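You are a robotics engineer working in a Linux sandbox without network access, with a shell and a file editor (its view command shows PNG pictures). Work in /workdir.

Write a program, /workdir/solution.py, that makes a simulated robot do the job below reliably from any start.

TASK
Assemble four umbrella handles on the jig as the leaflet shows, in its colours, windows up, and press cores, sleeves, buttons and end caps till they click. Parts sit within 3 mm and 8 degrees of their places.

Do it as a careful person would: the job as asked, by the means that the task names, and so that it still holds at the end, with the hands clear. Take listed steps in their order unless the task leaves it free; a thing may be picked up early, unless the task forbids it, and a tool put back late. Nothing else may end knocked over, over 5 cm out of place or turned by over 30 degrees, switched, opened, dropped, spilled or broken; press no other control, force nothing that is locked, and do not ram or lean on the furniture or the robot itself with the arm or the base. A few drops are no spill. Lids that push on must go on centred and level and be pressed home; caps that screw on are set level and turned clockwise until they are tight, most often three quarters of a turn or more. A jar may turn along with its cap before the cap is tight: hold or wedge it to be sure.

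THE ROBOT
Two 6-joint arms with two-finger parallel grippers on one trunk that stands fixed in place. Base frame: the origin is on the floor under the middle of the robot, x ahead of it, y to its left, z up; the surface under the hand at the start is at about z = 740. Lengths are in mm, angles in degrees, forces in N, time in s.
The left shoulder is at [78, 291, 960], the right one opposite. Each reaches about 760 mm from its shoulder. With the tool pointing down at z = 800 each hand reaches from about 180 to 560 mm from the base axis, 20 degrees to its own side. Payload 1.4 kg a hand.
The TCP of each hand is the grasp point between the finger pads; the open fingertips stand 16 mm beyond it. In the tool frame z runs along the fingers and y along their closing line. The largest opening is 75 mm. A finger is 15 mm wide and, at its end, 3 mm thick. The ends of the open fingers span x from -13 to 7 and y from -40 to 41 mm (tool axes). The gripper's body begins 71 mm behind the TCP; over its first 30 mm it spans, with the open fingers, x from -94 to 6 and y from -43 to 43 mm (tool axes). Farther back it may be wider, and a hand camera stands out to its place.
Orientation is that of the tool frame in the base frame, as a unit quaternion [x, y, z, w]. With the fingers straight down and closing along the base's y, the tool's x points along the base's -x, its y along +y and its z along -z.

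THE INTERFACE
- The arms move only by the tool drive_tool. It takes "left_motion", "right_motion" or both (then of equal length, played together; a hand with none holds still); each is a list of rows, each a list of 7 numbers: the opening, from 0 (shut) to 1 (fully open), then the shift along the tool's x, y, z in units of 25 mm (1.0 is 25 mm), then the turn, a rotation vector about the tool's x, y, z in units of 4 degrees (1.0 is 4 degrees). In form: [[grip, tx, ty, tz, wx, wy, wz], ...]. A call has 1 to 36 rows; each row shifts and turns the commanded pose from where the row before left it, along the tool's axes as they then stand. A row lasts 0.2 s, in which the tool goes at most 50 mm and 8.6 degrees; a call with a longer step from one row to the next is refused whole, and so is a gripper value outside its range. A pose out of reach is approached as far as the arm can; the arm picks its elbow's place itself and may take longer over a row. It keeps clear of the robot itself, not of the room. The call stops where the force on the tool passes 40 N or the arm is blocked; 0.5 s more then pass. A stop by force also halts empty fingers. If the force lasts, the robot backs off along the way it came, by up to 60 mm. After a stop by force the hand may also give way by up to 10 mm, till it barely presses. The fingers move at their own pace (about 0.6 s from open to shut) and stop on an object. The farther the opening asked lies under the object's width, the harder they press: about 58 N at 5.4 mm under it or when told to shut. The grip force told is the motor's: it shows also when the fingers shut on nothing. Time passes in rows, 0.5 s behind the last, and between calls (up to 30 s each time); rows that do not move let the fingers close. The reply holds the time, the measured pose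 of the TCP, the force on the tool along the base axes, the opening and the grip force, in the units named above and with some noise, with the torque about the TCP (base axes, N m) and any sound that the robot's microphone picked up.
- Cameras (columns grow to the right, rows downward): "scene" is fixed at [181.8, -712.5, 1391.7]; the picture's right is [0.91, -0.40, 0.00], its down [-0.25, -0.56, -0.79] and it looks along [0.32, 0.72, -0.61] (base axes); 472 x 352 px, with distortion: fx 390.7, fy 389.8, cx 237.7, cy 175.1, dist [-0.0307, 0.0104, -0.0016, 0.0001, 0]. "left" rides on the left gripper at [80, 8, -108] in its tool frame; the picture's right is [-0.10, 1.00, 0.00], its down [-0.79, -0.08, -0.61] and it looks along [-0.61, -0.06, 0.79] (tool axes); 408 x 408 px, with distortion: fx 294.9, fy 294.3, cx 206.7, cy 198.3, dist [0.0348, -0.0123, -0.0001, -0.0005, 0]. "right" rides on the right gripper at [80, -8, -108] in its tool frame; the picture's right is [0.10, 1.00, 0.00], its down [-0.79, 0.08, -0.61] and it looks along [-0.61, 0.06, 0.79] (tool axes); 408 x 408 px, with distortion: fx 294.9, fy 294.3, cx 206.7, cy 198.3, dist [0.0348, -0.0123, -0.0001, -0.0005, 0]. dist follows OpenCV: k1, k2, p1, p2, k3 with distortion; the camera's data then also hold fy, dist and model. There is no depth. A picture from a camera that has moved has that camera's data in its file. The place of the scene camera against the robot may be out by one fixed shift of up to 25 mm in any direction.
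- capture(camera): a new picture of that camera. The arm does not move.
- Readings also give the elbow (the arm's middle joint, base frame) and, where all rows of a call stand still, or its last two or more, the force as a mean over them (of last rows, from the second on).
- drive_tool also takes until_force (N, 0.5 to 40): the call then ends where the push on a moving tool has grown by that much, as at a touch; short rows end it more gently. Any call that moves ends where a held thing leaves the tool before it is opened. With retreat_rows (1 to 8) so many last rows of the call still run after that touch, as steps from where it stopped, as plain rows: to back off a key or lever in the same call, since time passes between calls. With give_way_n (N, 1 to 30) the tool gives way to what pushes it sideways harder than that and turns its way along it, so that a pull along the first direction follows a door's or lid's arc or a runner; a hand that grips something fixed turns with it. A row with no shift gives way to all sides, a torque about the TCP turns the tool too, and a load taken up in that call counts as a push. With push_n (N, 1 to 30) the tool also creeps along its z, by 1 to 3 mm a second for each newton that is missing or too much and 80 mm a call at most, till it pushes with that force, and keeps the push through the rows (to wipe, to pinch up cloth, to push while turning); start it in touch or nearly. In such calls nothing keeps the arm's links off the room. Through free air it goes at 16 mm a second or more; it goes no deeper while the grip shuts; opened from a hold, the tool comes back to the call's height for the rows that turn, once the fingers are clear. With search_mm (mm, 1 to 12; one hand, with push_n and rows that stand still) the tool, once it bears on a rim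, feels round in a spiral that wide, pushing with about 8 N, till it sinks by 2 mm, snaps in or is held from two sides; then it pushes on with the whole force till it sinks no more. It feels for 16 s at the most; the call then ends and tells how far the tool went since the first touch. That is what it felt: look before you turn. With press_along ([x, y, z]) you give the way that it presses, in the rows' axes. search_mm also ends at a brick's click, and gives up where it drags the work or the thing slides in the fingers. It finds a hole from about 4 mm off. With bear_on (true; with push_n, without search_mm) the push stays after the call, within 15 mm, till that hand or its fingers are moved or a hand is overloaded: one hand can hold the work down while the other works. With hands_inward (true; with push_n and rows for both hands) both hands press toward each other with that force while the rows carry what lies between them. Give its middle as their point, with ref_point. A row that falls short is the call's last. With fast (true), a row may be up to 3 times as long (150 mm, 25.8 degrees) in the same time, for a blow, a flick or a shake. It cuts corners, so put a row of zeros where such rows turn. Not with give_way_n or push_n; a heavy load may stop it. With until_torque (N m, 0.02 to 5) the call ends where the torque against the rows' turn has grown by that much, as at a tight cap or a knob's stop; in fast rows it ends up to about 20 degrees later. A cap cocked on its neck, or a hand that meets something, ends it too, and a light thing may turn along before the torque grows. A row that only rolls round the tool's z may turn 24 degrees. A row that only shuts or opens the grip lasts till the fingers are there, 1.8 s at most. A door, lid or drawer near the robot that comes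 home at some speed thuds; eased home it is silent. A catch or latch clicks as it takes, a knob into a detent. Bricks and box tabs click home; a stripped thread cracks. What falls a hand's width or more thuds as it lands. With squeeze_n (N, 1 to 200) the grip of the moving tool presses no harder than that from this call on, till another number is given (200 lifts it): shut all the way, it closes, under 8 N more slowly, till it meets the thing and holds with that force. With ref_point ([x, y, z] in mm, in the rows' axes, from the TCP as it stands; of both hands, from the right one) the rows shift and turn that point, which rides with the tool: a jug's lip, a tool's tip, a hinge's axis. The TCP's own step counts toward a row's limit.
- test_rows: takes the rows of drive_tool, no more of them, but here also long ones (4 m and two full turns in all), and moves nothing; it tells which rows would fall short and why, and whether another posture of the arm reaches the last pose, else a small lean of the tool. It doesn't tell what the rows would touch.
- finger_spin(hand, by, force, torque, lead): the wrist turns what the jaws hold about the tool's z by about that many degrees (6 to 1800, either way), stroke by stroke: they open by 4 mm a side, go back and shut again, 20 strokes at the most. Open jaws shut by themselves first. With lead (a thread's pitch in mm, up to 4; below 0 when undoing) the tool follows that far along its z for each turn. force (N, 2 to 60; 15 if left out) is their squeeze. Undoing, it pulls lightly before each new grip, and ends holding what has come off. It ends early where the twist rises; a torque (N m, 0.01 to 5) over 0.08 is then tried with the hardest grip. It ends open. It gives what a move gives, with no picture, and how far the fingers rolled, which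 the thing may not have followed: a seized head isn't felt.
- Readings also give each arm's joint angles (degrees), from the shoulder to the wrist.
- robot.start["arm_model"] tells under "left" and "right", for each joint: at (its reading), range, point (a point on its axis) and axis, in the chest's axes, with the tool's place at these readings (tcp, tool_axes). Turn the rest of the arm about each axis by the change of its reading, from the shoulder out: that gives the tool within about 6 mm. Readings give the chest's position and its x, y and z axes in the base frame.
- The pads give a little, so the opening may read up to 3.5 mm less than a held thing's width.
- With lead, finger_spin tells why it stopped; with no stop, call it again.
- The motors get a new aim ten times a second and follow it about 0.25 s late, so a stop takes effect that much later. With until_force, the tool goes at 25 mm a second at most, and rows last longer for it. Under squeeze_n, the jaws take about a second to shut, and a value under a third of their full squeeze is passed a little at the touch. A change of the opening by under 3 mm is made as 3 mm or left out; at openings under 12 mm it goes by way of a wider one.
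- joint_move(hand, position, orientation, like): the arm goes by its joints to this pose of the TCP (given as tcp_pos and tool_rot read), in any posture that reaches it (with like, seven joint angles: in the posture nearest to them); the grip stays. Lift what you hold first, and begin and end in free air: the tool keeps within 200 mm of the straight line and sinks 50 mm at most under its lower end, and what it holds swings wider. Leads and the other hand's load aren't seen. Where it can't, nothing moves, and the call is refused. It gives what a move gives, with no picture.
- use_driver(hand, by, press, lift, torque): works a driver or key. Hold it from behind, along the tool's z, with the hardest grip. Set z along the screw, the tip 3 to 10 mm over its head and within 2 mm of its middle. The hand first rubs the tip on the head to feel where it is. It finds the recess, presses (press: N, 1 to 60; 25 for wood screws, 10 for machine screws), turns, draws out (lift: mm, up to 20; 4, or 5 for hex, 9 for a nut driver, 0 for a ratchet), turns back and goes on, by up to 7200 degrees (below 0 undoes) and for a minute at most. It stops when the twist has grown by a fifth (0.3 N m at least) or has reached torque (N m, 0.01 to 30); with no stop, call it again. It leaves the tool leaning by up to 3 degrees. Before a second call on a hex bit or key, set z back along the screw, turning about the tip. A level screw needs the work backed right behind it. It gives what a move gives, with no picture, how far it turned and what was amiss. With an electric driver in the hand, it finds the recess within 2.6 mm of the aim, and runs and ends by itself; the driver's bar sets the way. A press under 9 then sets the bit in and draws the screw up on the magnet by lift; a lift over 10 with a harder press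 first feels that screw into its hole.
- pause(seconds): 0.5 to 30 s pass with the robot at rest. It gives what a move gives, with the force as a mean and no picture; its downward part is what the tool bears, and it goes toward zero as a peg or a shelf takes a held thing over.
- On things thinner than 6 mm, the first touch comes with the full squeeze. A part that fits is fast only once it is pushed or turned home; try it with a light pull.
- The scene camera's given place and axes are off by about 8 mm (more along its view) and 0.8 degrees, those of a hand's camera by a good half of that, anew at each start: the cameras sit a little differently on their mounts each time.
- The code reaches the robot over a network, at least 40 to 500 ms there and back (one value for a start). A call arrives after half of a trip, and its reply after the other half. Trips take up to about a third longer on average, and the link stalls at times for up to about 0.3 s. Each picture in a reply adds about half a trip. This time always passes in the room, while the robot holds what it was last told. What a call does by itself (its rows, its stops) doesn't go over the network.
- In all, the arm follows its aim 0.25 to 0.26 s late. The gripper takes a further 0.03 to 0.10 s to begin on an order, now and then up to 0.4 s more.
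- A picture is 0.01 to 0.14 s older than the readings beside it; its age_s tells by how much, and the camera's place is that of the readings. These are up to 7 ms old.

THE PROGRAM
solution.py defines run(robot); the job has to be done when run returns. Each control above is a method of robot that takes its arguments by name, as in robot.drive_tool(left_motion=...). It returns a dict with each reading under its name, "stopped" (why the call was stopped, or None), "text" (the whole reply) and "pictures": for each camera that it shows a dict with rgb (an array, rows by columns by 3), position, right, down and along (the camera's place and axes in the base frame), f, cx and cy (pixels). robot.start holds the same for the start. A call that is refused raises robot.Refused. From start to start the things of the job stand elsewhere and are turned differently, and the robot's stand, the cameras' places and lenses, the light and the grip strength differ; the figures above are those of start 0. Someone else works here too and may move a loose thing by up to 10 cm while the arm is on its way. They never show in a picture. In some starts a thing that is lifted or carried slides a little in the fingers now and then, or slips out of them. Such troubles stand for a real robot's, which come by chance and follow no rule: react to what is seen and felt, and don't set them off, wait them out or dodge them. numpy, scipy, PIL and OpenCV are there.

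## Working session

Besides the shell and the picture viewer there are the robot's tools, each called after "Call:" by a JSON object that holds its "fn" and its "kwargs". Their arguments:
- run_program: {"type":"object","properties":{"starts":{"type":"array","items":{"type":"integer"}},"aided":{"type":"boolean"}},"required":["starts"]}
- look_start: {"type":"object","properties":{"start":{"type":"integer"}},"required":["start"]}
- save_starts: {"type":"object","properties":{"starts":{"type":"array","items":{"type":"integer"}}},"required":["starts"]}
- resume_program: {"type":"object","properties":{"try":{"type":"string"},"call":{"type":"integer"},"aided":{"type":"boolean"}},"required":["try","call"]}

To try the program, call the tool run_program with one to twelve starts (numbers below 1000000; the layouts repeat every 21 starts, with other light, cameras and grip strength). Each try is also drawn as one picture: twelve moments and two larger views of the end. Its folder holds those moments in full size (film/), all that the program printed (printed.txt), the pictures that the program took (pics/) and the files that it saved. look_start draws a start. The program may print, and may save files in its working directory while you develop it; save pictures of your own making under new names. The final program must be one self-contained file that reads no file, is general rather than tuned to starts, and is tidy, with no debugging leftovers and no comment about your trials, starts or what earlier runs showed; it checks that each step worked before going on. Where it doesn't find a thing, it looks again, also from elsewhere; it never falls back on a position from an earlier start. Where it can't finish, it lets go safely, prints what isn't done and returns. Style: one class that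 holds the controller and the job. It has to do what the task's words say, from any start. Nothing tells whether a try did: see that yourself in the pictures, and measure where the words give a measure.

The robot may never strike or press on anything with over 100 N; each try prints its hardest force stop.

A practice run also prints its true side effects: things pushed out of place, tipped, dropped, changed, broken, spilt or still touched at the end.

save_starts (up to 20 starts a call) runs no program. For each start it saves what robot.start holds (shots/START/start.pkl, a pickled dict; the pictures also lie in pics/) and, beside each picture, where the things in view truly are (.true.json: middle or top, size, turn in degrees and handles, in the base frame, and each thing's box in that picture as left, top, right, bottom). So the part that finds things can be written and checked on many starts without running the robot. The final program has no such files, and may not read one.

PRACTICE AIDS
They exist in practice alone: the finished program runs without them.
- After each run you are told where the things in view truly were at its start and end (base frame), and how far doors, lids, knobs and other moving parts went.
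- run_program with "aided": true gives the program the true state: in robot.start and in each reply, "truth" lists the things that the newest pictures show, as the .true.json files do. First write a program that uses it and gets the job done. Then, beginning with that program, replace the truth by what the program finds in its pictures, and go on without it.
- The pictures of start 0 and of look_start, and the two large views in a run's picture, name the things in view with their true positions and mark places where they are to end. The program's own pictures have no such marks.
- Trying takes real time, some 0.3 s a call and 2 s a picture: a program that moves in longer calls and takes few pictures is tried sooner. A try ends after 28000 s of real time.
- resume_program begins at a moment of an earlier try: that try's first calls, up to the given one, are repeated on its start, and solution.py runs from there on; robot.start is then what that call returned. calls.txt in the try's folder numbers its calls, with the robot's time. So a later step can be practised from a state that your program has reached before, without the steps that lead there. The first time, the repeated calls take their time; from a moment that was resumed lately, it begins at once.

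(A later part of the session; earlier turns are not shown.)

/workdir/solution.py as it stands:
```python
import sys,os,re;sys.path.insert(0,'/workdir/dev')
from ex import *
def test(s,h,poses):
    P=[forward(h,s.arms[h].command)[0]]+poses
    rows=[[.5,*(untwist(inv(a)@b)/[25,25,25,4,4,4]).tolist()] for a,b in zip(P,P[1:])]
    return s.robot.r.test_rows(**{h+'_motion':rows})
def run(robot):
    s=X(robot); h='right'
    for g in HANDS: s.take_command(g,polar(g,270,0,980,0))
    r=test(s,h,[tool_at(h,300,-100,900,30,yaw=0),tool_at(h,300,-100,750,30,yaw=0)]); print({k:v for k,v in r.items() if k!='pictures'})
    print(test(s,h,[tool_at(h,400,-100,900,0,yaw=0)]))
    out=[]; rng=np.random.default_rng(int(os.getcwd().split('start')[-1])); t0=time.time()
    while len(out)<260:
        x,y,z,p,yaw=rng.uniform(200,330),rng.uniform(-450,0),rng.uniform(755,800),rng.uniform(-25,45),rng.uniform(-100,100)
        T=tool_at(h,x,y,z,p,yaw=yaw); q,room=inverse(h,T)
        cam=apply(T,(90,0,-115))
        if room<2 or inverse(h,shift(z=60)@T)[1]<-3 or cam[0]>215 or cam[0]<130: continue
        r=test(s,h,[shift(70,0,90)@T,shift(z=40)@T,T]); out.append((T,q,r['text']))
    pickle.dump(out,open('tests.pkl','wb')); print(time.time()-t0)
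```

View /workdir/tmp/a.png

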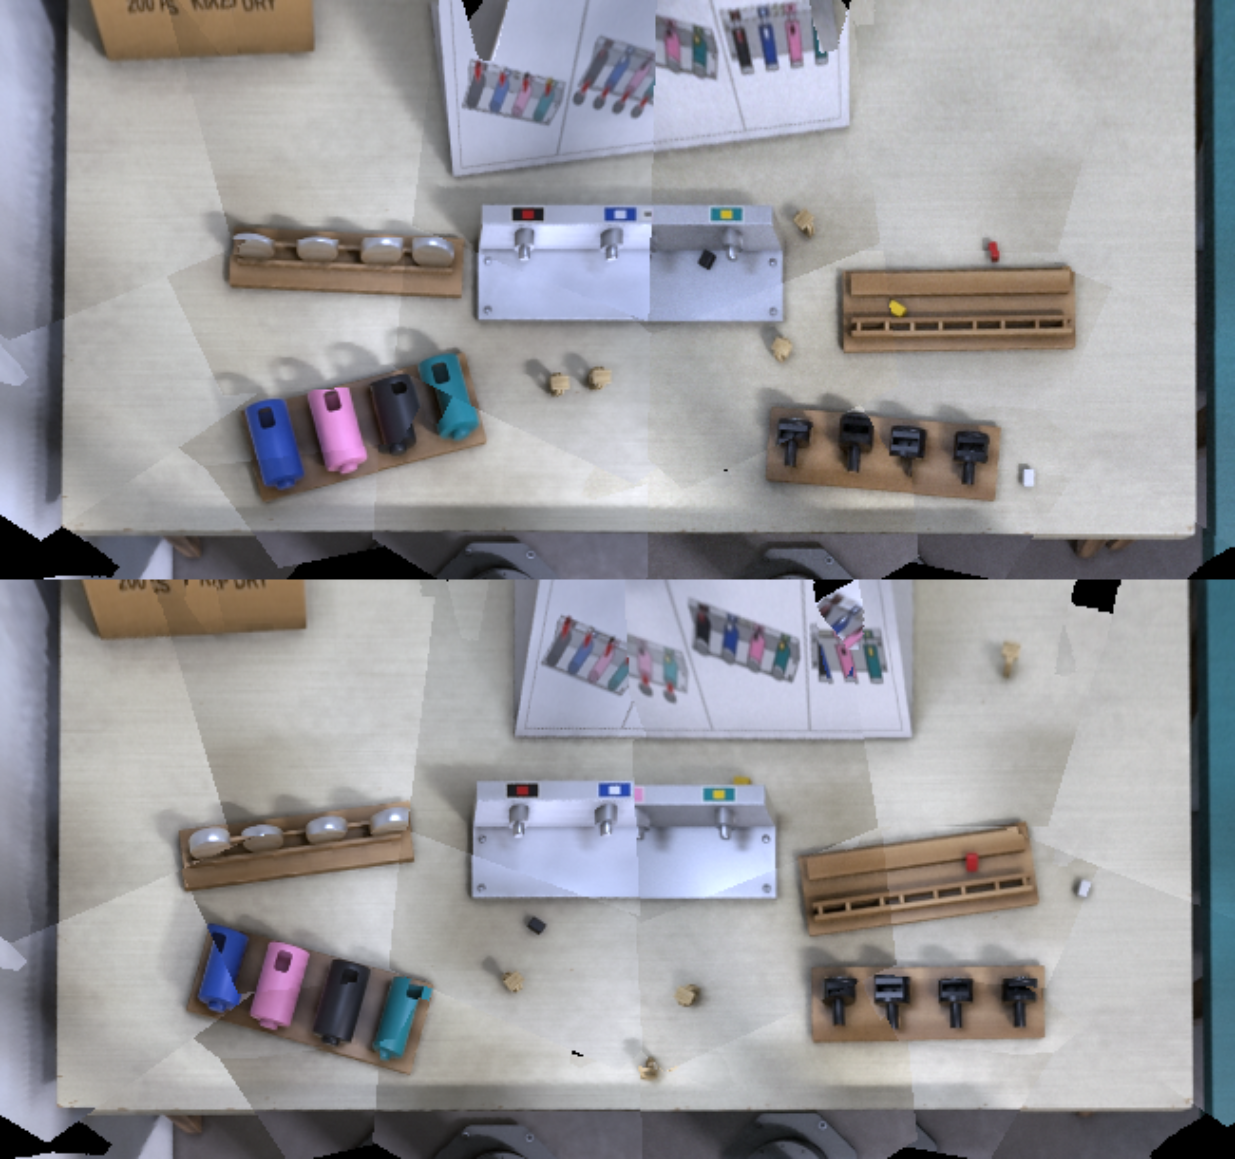

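```bash
cd /workdir && ls && wc -l src/* dev/*.py && cat build.py && cat src/a_geom.py src/b_vision.py
```

```text
build.py
dev
pics
runs
shots
solution.py
src
start0
tmp
tr.py
up.py
   117 src/a_geom.py
   266 src/b_vision.py
   167 src/c_models.py
   272 src/d_job.py
   106 src/e_move.py
    62 src/f_plan.py
    87 src/g_handle.py
    50 dev/armcal.py
    62 dev/cal2.py
    58 dev/cal3.py
    48 dev/dv.py
    93 dev/ex.py
    38 dev/exp.py
    48 dev/fing.py
    23 dev/jigfit.py
    37 dev/kin.py
     7 dev/lg.py
    39 dev/mock.py
    33 dev/models.py
  1077 dev/prog.py
    36 dev/replay.py
    20 dev/show.py
   158 dev/vis.py
    20 dev/vis0.py
  2924 total
import glob,sys
src=''.join(open(f).read() for f in sorted(glob.glob('/workdir/src/[a-z]_*.py')))
open('/workdir/dev/prog.py','w').write(src.rstrip()+'\n')
if 'final' in sys.argv: open('/workdir/solution.py','w').write(src.rstrip()+'\n')
"""Assembles four umbrella handles on the jig: cores, catches, sleeves, buttons, end caps.

Lengths are in mm and angles in degrees.  A pose is a 4 x 4 matrix.  The frame of the jig and of
every part has x along the pegs toward the jig's wall and z up, as the part sits when assembled.
"""
from itertools import product
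from types import SimpleNamespace as Record

import cv2
import numpy as np
from numpy.linalg import inv, norm
from scipy.spatial import ConvexHull
from scipy.spatial.transform import Rotation

# ---------------------------------------------------------------------------------- poses


def frame(rotation=None, position=(0, 0, 0)):
    pose = np.eye(4)
    pose[:3, 3] = position
    if rotation is not None:
        pose[:3, :3] = rotation
    return pose


def twist(vector):
    """The pose for a shift (three numbers) and a rotation vector (three more)."""
    return frame(cv2.Rodrigues(np.radians(np.array(vector[3:], float)))[0], vector[:3])


def untwist(pose):
    return np.r_[pose[:3, 3], Rotation.from_matrix(pose[:3, :3]).as_rotvec(degrees=True)]


def shift(x=0., y=0., z=0.):
    return frame(position=(x, y, z))


def turn(axis, angle):
    return twist(np.r_[0, 0, 0, np.eye(3)['xyz'.index(axis)] * angle])


def apply(pose, points):
    """Points under a pose, or under each of a stack of poses."""
    moved = np.asarray(points, float) @ np.swapaxes(pose[..., :3, :3], -1, -2)
    return moved + (pose[:3, 3] if pose.ndim == 2 else pose[..., None, :3, 3])


def unit(vectors):
    return vectors / (norm(vectors, axis=-1, keepdims=True) + 1e-12)


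def skew(v):
    return np.array([[0, -v[2], v[1]], [v[2], 0, -v[0]], [-v[1], v[0], 0]])


def adjoint(pose):
    """Takes a small twist about the axes of `pose` to the same twist in its parent frame."""
    rotation = pose[:3, :3]
    return np.block([[rotation, np.radians(skew(pose[:3, 3]) @ rotation)], [np.zeros((3, 3)), rotation]])


def spread(shifts, turns):
    """The covariance of a twist with these standard deviations."""
    return np.diag(np.r_[np.broadcast_to(shifts, 3), np.broadcast_to(turns, 3)].astype(float) ** 2)


# ---------------------------------------------------------------------------------- arms

MIRROR = {'right': np.ones((4, 4)), 'left': np.outer([1, -1, 1, 1], [1, -1, 1, 1])}
AXES = np.array([[0, 0, 1], [0, 1, 0], [0, 1, 0], [0, 1, 0], [1, 0, 0], [0, 1, 0]], float)
PIVOTS = np.array([[60, -300, 960], [80, -300, 960], [80, -300, 1224], [20, -300, 1469],
                   [20, -300, 1543], [20, -300, 1543]], float)
TOOL_AT_ZERO = frame([[1, 0, 0], [0, 0, 1], [0, -1, 0]], (64, -133.7, 1543))
LOWEST_JOINTS = np.array([-70, -60, 36, -84, 20, -113])
HIGHEST_JOINTS = np.array([100, 110, 168, 84, 160, 113])
DOWN = turn('y', 180)


def forward(hand, joints):
    """The tool's pose, and its twist (in its own axes) for a degree of each joint."""
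    pose, axes, pivots = np.eye(4), [], []
    for axis, pivot, angle in zip(AXES, PIVOTS, joints):
        axes.append(pose[:3, :3] @ axis)
        pivots.append(apply(pose, pivot))
        rotation = cv2.Rodrigues(axis * np.radians(angle))[0]
        pose = pose @ frame(rotation, pivot - rotation @ pivot)
    pose = pose @ TOOL_AT_ZERO
    shifts = np.radians(np.cross(axes, pose[:3, 3] - pivots)) @ pose[:3, :3]
    signs = MIRROR[hand][0, :3]
    jacobian = np.c_[shifts * signs, np.array(axes) @ pose[:3, :3] * signs * signs[1]].T
    return pose * MIRROR[hand], jacobian


def inverse(hand, poses):
    """The joint angles for tool poses, and how many degrees they stay inside their limits."""
    poses = poses * MIRROR[hand]
    x, y, z, tip = (poses[..., :3, i] for i in range(4))
    wrist = tip - 44 * x - 166.3 * z - PIVOTS[0]
    heading = np.arctan2(wrist[..., 1], wrist[..., 0])
    across = np.stack([-np.sin(heading), np.cos(heading), 0 * heading], -1)
    slope = np.arctan2(np.cos(heading) * z[..., 0] + np.sin(heading) * z[..., 1], z[..., 2])
    slope = (slope + np.pi / 2) % (2 * np.pi) - np.pi / 2
    out = np.hypot(wrist[..., 0], wrist[..., 1]) - 20 - 74 * np.sin(slope)
    up = wrist[..., 2] - 74 * np.cos(slope)
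    upper, fore, kink = 264, np.hypot(60, 245), np.arctan2(60, 245)
    stretch = (out ** 2 + up ** 2 - upper ** 2 - fore ** 2) / (2 * upper * fore)
    bend = np.arccos(np.clip(stretch, -1, .96))
    shoulder = np.arctan2(out, up) - np.arctan2(fore * np.sin(bend), upper + fore * np.cos(bend))
    joints = np.degrees(np.stack([
        heading, shoulder, bend + kink, slope - shoulder - bend - kink,
        np.arccos(np.clip((across * z).sum(-1), -1, 1)),
        np.arctan2((across * x).sum(-1), (across * y).sum(-1))], -1))
    room = np.minimum(joints - LOWEST_JOINTS, HIGHEST_JOINTS - joints).min(-1)
    return joints, room - 60 * np.maximum(stretch - .96, 0)


# ---------------------------------------------------------------------------------- shapes
# A shape holds sample points of its edges (place, direction, radius, weight; a radius makes the
# point an outline of a round face) and the convex solids that it hides things with.


def line(start, end, step=2.5, weight=1., radius=0.):
    start, end = np.array(start, float), np.array(end, float)
    length = norm(end - start)
    count = max(1, int(length / step + .5))
    trim = min(.7, length / 4)
    along = trim + (np.arange(count)[:, None] + .5) / count * (length - 2 * trim)
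    rest = np.tile(np.r_[(end - start) / length, radius, weight], (count, 1))
    return np.c_[start + along * (end - start) / length, rest]


def path(corners, **options):
    return np.vstack([line(a, b, **options) for a, b in zip(corners, corners[1:])])


def rectangle(x0, x1, y0, y1, z, **options):
    return path([(x0, y0, z), (x1, y0, z), (x1, y1, z), (x0, y1, z), (x0, y0, z)], **options)


def arc(x, radius, y=0., z=0., start=0., end=360., count=36, weight=1.):
    """Points of a circle round a line along x; angles count from z toward y."""
    angle = np.radians(start + (np.arange(count) + .5) / count * (end - start))
    sin, cos, one = np.sin(angle), np.cos(angle), np.ones(count)
    return np.c_[x * one, y + radius * sin, z + radius * cos, 0 * one, cos, -sin, 0 * one, weight * one]


def flanks(start, end, radius, **options):
    return np.vstack([line(start, end, radius=side * radius, **options) for side in (-1, 1)])


def block(x0, x1, y0, y1, z0, z1):
    return np.array(list(product((x0, x1), (y0, y1), (z0, z1))), float)


def block_edges(x0, x1, y0, y1, z0, z1, **options):
    posts = [line((x, y, z0), (x, y, z1), **options) for x in (x0, x1) for y in (y0, y1)]
    return np.vstack(posts + [rectangle(x0, x1, y0, y1, z, **options) for z in (z0, z1)])


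def drum(x0, x1, radius, y=0.):
    return np.vstack([arc(x, radius, y, count=16)[:, :3] for x in (x0, x1)])


def shape(edges, solids):
    planes = np.tile([0., 0, 0, -99], (len(solids), 20, 1))
    for row, solid in zip(planes, solids):
        faces = np.unique(np.round(ConvexHull(solid).equations, 3) + 0., axis=0)
        row[:len(faces)] = faces
    return Record(edges=np.vstack(edges), planes=planes, solids=solids)


def combine(placed):
    """One shape from (pose, shape) pairs."""
    edges = [np.c_[apply(pose, s.edges[:, :3]), s.edges[:, 3:6] @ pose[:3, :3].T, s.edges[:, 6:]]
             for pose, s in placed]
    return Record(edges=np.vstack(edges), planes=np.vstack([s.planes @ inv(pose) for pose, s in placed]),
                  solids=[apply(pose, solid) for pose, s in placed for solid in s.solids])


# ---------------------------------------------------------------------------------- pictures


def project(lens, points):
    depth = np.maximum(points[..., 2], 1.)
    x, y = points[..., 0] / depth, points[..., 1] / depth
    k1, k2, p1, p2 = lens['dist'][:4]
    r2 = np.minimum(x * x + y * y, 2.)
    gain = 1 + r2 * (k1 + r2 * k2)
    return np.stack([lens['cx'] + lens['f'] * (x * gain + 2 * p1 * x * y + p2 * (r2 + 2 * x * x)),
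                     lens['cy'] + lens['fy'] * (y * gain + 2 * p2 * x * y + p1 * (r2 + 2 * y * y))], -1)


def rays(lens, pixels):
    matrix = np.array([[lens['f'], 0, lens['cx']], [0, lens['fy'], lens['cy']], [0, 0, 1]])
    flat = cv2.undistortPoints(np.array(pixels, float).reshape(-1, 1, 2), matrix, np.array(lens['dist'], float))
    return np.c_[flat[:, 0], np.ones(len(flat))]


def sample(image, pixels, method=cv2.INTER_LINEAR):
    return cv2.remap(image, pixels.astype(np.float32), None, method, borderMode=cv2.BORDER_REPLICATE)


def prepare(picture, table):
    """A picture in which the table is mid grey; `table` is its tone as the camera gives it.

    A tone holds the logarithms of green, of red over green and of green over blue.
    """
    rgb = picture['rgb'].astype(np.float32)
    rgb *= 170 / max(np.percentile(rgb[::4, ::4, 1], 85), 30)
    logs = np.log(cv2.GaussianBlur(rgb, (0, 0), .7) + 10)
    tone = cv2.transform(logs, np.float32([[0, 1, 0], [1, -1, 0], [0, 1, -1]])) - np.float32(table)
    rgb *= np.exp(np.float32([-1.07 * table[1], 0, 1.07 * table[2]]))
    return sharpen(Record(lens=picture, rgb=rgb, tone=tone, blockers=np.zeros((0, 20, 4))), 1., 1.)


def sharpen(view, light, colour):
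    """The view ready for edge work, with these weights on brightness and on colour."""
    mix = np.float32([[.3, .5, .2], [1.1, -1.1, 0], [.5, .5, -1]]) * np.float32([[light], [colour], [colour]])
    image = cv2.GaussianBlur(cv2.transform(view.rgb, mix), (0, 0), .6)
    dx, dy = (cv2.Sobel(image, -1, *order, scale=.125) for order in ((1, 0), (0, 1)))
    xx, xy, yy = (cv2.transform(a, np.ones((1, 3), np.float32)) for a in (dx * dx, dx * dy, dy * dy))
    size = np.sqrt(xx + yy)
    gain = 1 / ((size + 1e-3) * (size + 4))
    fine = cv2.resize(image, None, fx=2, fy=2, interpolation=cv2.INTER_CUBIC)
    return Record(**{**vars(view), 'fine': fine, 'slant': cv2.merge([(xx - yy) * gain, 2 * xy * gain])})


def hidden(points, planes, margin):
    """Which points the solids hide from the camera; both are in the camera's frame."""
    slope = (points @ planes[..., :3].reshape(-1, 3).T).reshape(len(points), *planes.shape[:2]).astype(np.float32)
    cross = (margin - planes[..., 3]).astype(np.float32) / np.where(np.abs(slope) < 1e-6, np.float32(1e-6), slope)
    enter = np.where(slope < -1e-6, cross, 0).max(2)
    leave = np.where(slope >= -1e-6, cross, 1).min(2)
    return (np.maximum(enter, 0) < np.minimum(leave, 1)).any(1)


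def visible(view, pose, model, blockers=None):
    """The model's edge points that the camera can see, with their numbers."""
    edges = model.edges.copy()
    sight = edges[:, :3] - inv(pose)[:3, 3]
    sight -= edges[:, 3:6] * (sight * edges[:, 3:6]).sum(1, keepdims=True)
    lean = np.clip(edges[:, 6:7] / norm(sight, axis=1, keepdims=True), -1, 1)
    edges[:, :3] += edges[:, 6:7] * (np.sqrt(1 - lean ** 2) * unit(np.cross(edges[:, 3:6], sight)) - lean * unit(sight))
    points = apply(pose, edges[:, :3])
    pixels = project(view.lens, points)
    seen = (points[:, 2] > 20) & (pixels > 3).all(1) & (pixels < np.array(view.rgb.shape[1::-1]) - 4).all(1)
    for planes, margin in ((view.blockers, 1.2), (blockers, .6), (model.planes @ inv(pose), -.25)):
        if planes is not None and len(planes) and seen.any():
            seen[seen] = ~hidden(points[seen], planes, margin)
    return edges[seen], np.flatnonzero(seen)


def outline(view, pose, edges):
    """The pixels of edge points, their normals, and how far a twist of the pose moves them."""
    points = apply(pose, edges[:, :3])
    pixels = project(view.lens, points)
    tangent = unit(project(view.lens, points + .2 * edges[:, 3:6] @ pose[:3, :3].T) - pixels)
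    normal = np.c_[-tangent[:, 1], tangent[:, 0]]
    depth = points[:, 2:]
    pull = np.c_[normal, -(normal * points[:, :2]).sum(1, keepdims=True) / depth] @ pose[:3, :3]
    pull *= view.lens['f'] / depth
    return pixels, normal, np.c_[pull, np.radians(np.cross(edges[:, :3], pull))]


def match(view, pixels, normal, width):
    """The offset of the likeliest picture edge along each normal, and how distinct it is."""
    steps = np.arange(-2.5 * width - 1.5, 2.5 * width + 1.6, .5)
    places = 2 * (pixels[:, None] + steps[:, None] * normal[:, None]) + .5
    tangent = normal[:, None, ::-1] * [1, -1]
    profile = sum(sample(view.fine, places + side * tangent) for side in (-2.4, 0, 2.4)) / 3
    strength = norm(profile[:, 2:] - profile[:, :-2], axis=2)
    before, middle, after = strength[:, :-2], strength[:, 1:-1], strength[:, 2:]
    score = (middle >= before) * (middle > after) * (middle > 1.8) * np.sqrt(middle)
    score = score * np.exp(-.5 * (steps[2:-2] / width) ** 2)
    best = np.arange(len(pixels)), score.argmax(1)
    a, b, c = before[best], middle[best], after[best]
    offset = steps[2:-2][best[1]] + .25 * (a - c) / np.minimum(a - 2 * b + c, -1e-6)
    found = score[best] > 0
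    return np.where(found, offset, 0), found * b * b / (b * b + 20)


def best_slide(view, pixels, normal, weight, reach):
    """The shift in the picture, up to `reach` pixels, that lays the points best on its edges."""
    steps = np.linspace(-reach, reach, 2 * int(reach / 1.3) + 3)
    slides = np.stack(np.meshgrid(steps, steps), -1).reshape(-1, 2)
    keep = slice(None, None, 1 + len(pixels) // 150)
    slant = sample(view.slant, pixels[keep, None] + slides)
    nx, ny = normal[keep, :1], normal[keep, 1:]
    score = weight[keep] @ np.maximum(slant[..., 0] * (nx * nx - ny * ny) + slant[..., 1] * 2 * nx * ny, 0)
    return slides[np.argmax(score * np.exp(-.15 * (slides ** 2).sum(1) / reach ** 2))]


def fit(view, model, guess, covariance, blockers=None, reach=0., widths=(3, 2, 1.4, 1, 1), start=None):
    """Fits a model's edges to a picture.  Poses are in the camera's frame.

    Gives the pose, the information that the picture adds on it, the share of the edges that
    agree with the picture, and their number.
    """
    prior, pose = inv(covariance), guess if start is None else start
    for index, width in enumerate(widths):
        if index in (0, 2, len(widths) - 1):
            edges = visible(view, pose, model, blockers)[0]
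        if len(edges) < 8:
            return Record(pose=guess, information=np.zeros((6, 6)), quality=0., support=0.)
        pixels, normal, jacobian = outline(view, pose, edges)
        slide = best_slide(view, pixels, normal, edges[:, 7], reach) if reach and not index else np.zeros(2)
        offset, distinct = match(view, pixels + slide, normal, width)
        error, residual, pull = offset + normal @ slide, offset, untwist(inv(pose) @ guess)
        for _ in range(3):
            weight = edges[:, 7] * distinct / (1 + (2 * residual / width) ** 2) / (.7 * width) ** 2
            information = jacobian.T @ (jacobian * weight[:, None])
            step = np.linalg.solve(information + prior, jacobian.T @ (weight * error) + prior @ pull)
            residual = error - jacobian @ step
        pose = pose @ twist(step)
    slant = sample(view.slant, (pixels + (error - residual)[:, None] * normal)[None])[0]
    aligned = (slant[:, 0] * (normal[:, 0] ** 2 - normal[:, 1] ** 2) + 2 * slant[:, 1] * normal.prod(1)) / (norm(slant, axis=1) + .1)
    support = float(edges[:, 7] @ (distinct * np.clip(aligned / .7, 0, 1) * np.exp(-.5 * (residual / .7) ** 2)))
    return Record(pose=pose, information=information, quality=support / edges[:, 7].sum(), support=support)


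def pin(view, guess, covariance, points, pixels):
    """The likeliest pose near the guess that puts these points of a model on these pixels."""
    pose, prior = guess, inv(covariance)
    for _ in range(3):
        now = project(view.lens, apply(pose, points))
        jacobian = np.stack([(project(view.lens, apply(pose @ twist(step), points)) - now).ravel() / .01
                             for step in .01 * np.eye(6)], 1)
        pull = jacobian.T @ (pixels - now).ravel() + prior @ untwist(inv(pose) @ guess)
        pose = pose @ twist(np.linalg.solve(jacobian.T @ jacobian + prior, pull))
    return pose


def cover(view, solids, grow=0):
    """The mask of the pixels that convex solids cover; their corners are in the camera's frame."""
    mask = np.zeros(view.rgb.shape[:2], np.uint8)
    for solid in solids:
        if solid[:, 2].min() > 5:
            cv2.fillConvexPoly(mask, cv2.convexHull(np.round(8 * project(view.lens, solid)).astype(np.int32)), 1, shift=3)
    return cv2.dilate(mask, np.ones((2 * grow + 1,) * 2, np.uint8)) > 0


def silhouette(view, pose, model, window):
    """The mask of a model in a window (left, top, size) of a picture."""
    mask = np.zeros((window[2], window[2]), np.uint8)
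    corners = np.round(8 * (project(view.lens, apply(pose, np.vstack(model.solids))) - window[:2])).astype(np.int32)
    for solid in np.split(corners, np.cumsum([len(solid) for solid in model.solids])[:-1]):
        cv2.fillConvexPoly(mask, cv2.convexHull(solid), 1, shift=3)
    return mask > 0


def on_level(view, pixels, height):
    """Where the rays of these pixels meet a level plane; rays that don't are carried far off."""
    directions = rays(view.lens, pixels) @ view.pose[:3, :3].T
    return view.pose[:3, 3] + directions * (height - view.pose[2, 3]) / np.minimum(directions[:, 2:], -.02)


def blobs(view, mask, height):
    """The patches of a mask, each with its place on a level plane and its area in mm2 across the view."""
    count, labels, stats, centres = cv2.connectedComponentsWithStats(mask.astype(np.uint8), connectivity=4)
    found = []
    for index in np.flatnonzero(stats[1:, 4] >= 6) + 1:
        place = on_level(view, centres[index], height)[0]
        offset = apply(inv(view.pose), place)
        area = stats[index, 4] * offset[2] ** 3 / norm(offset) / view.lens['f'] ** 2
        found.append(Record(pixel=centres[index], place=place, area=area, mask=labels == index))
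    return found


def painted(tone, colour):
    """Which pixels show a colour; their tone is taken against the table's."""
    light, red, yellow = np.moveaxis(tone, -1, 0)
    return {'red': (red > .55) & (yellow < .3) & (light < -.45),
            'yellow': (yellow > .55) & (red < .3) & (light > -.9),
            'blue': (yellow < -.42) & (red < -.12),
            'pink': (red > .16) & (red < .6) & (yellow < -.13) & (light > -.9),
            'teal': (red < -.36) & (yellow > -.42),
            'black': (light < -.62) & (np.abs(red + .05) < .13) & (yellow < -.02) & (yellow > -.38),
            'white': (light > -.55) & (np.abs(red + .05) < .09) & (yellow < -.09) & (yellow > -.38),
            'beige': (yellow > .09) & (yellow < .55) & (red > .02) & (red < .03 + .55 * yellow) & (light > -.9),
            'wood': (red > .085) & (red < .35) & (yellow > .02) & (yellow < .5)}[colour]
```

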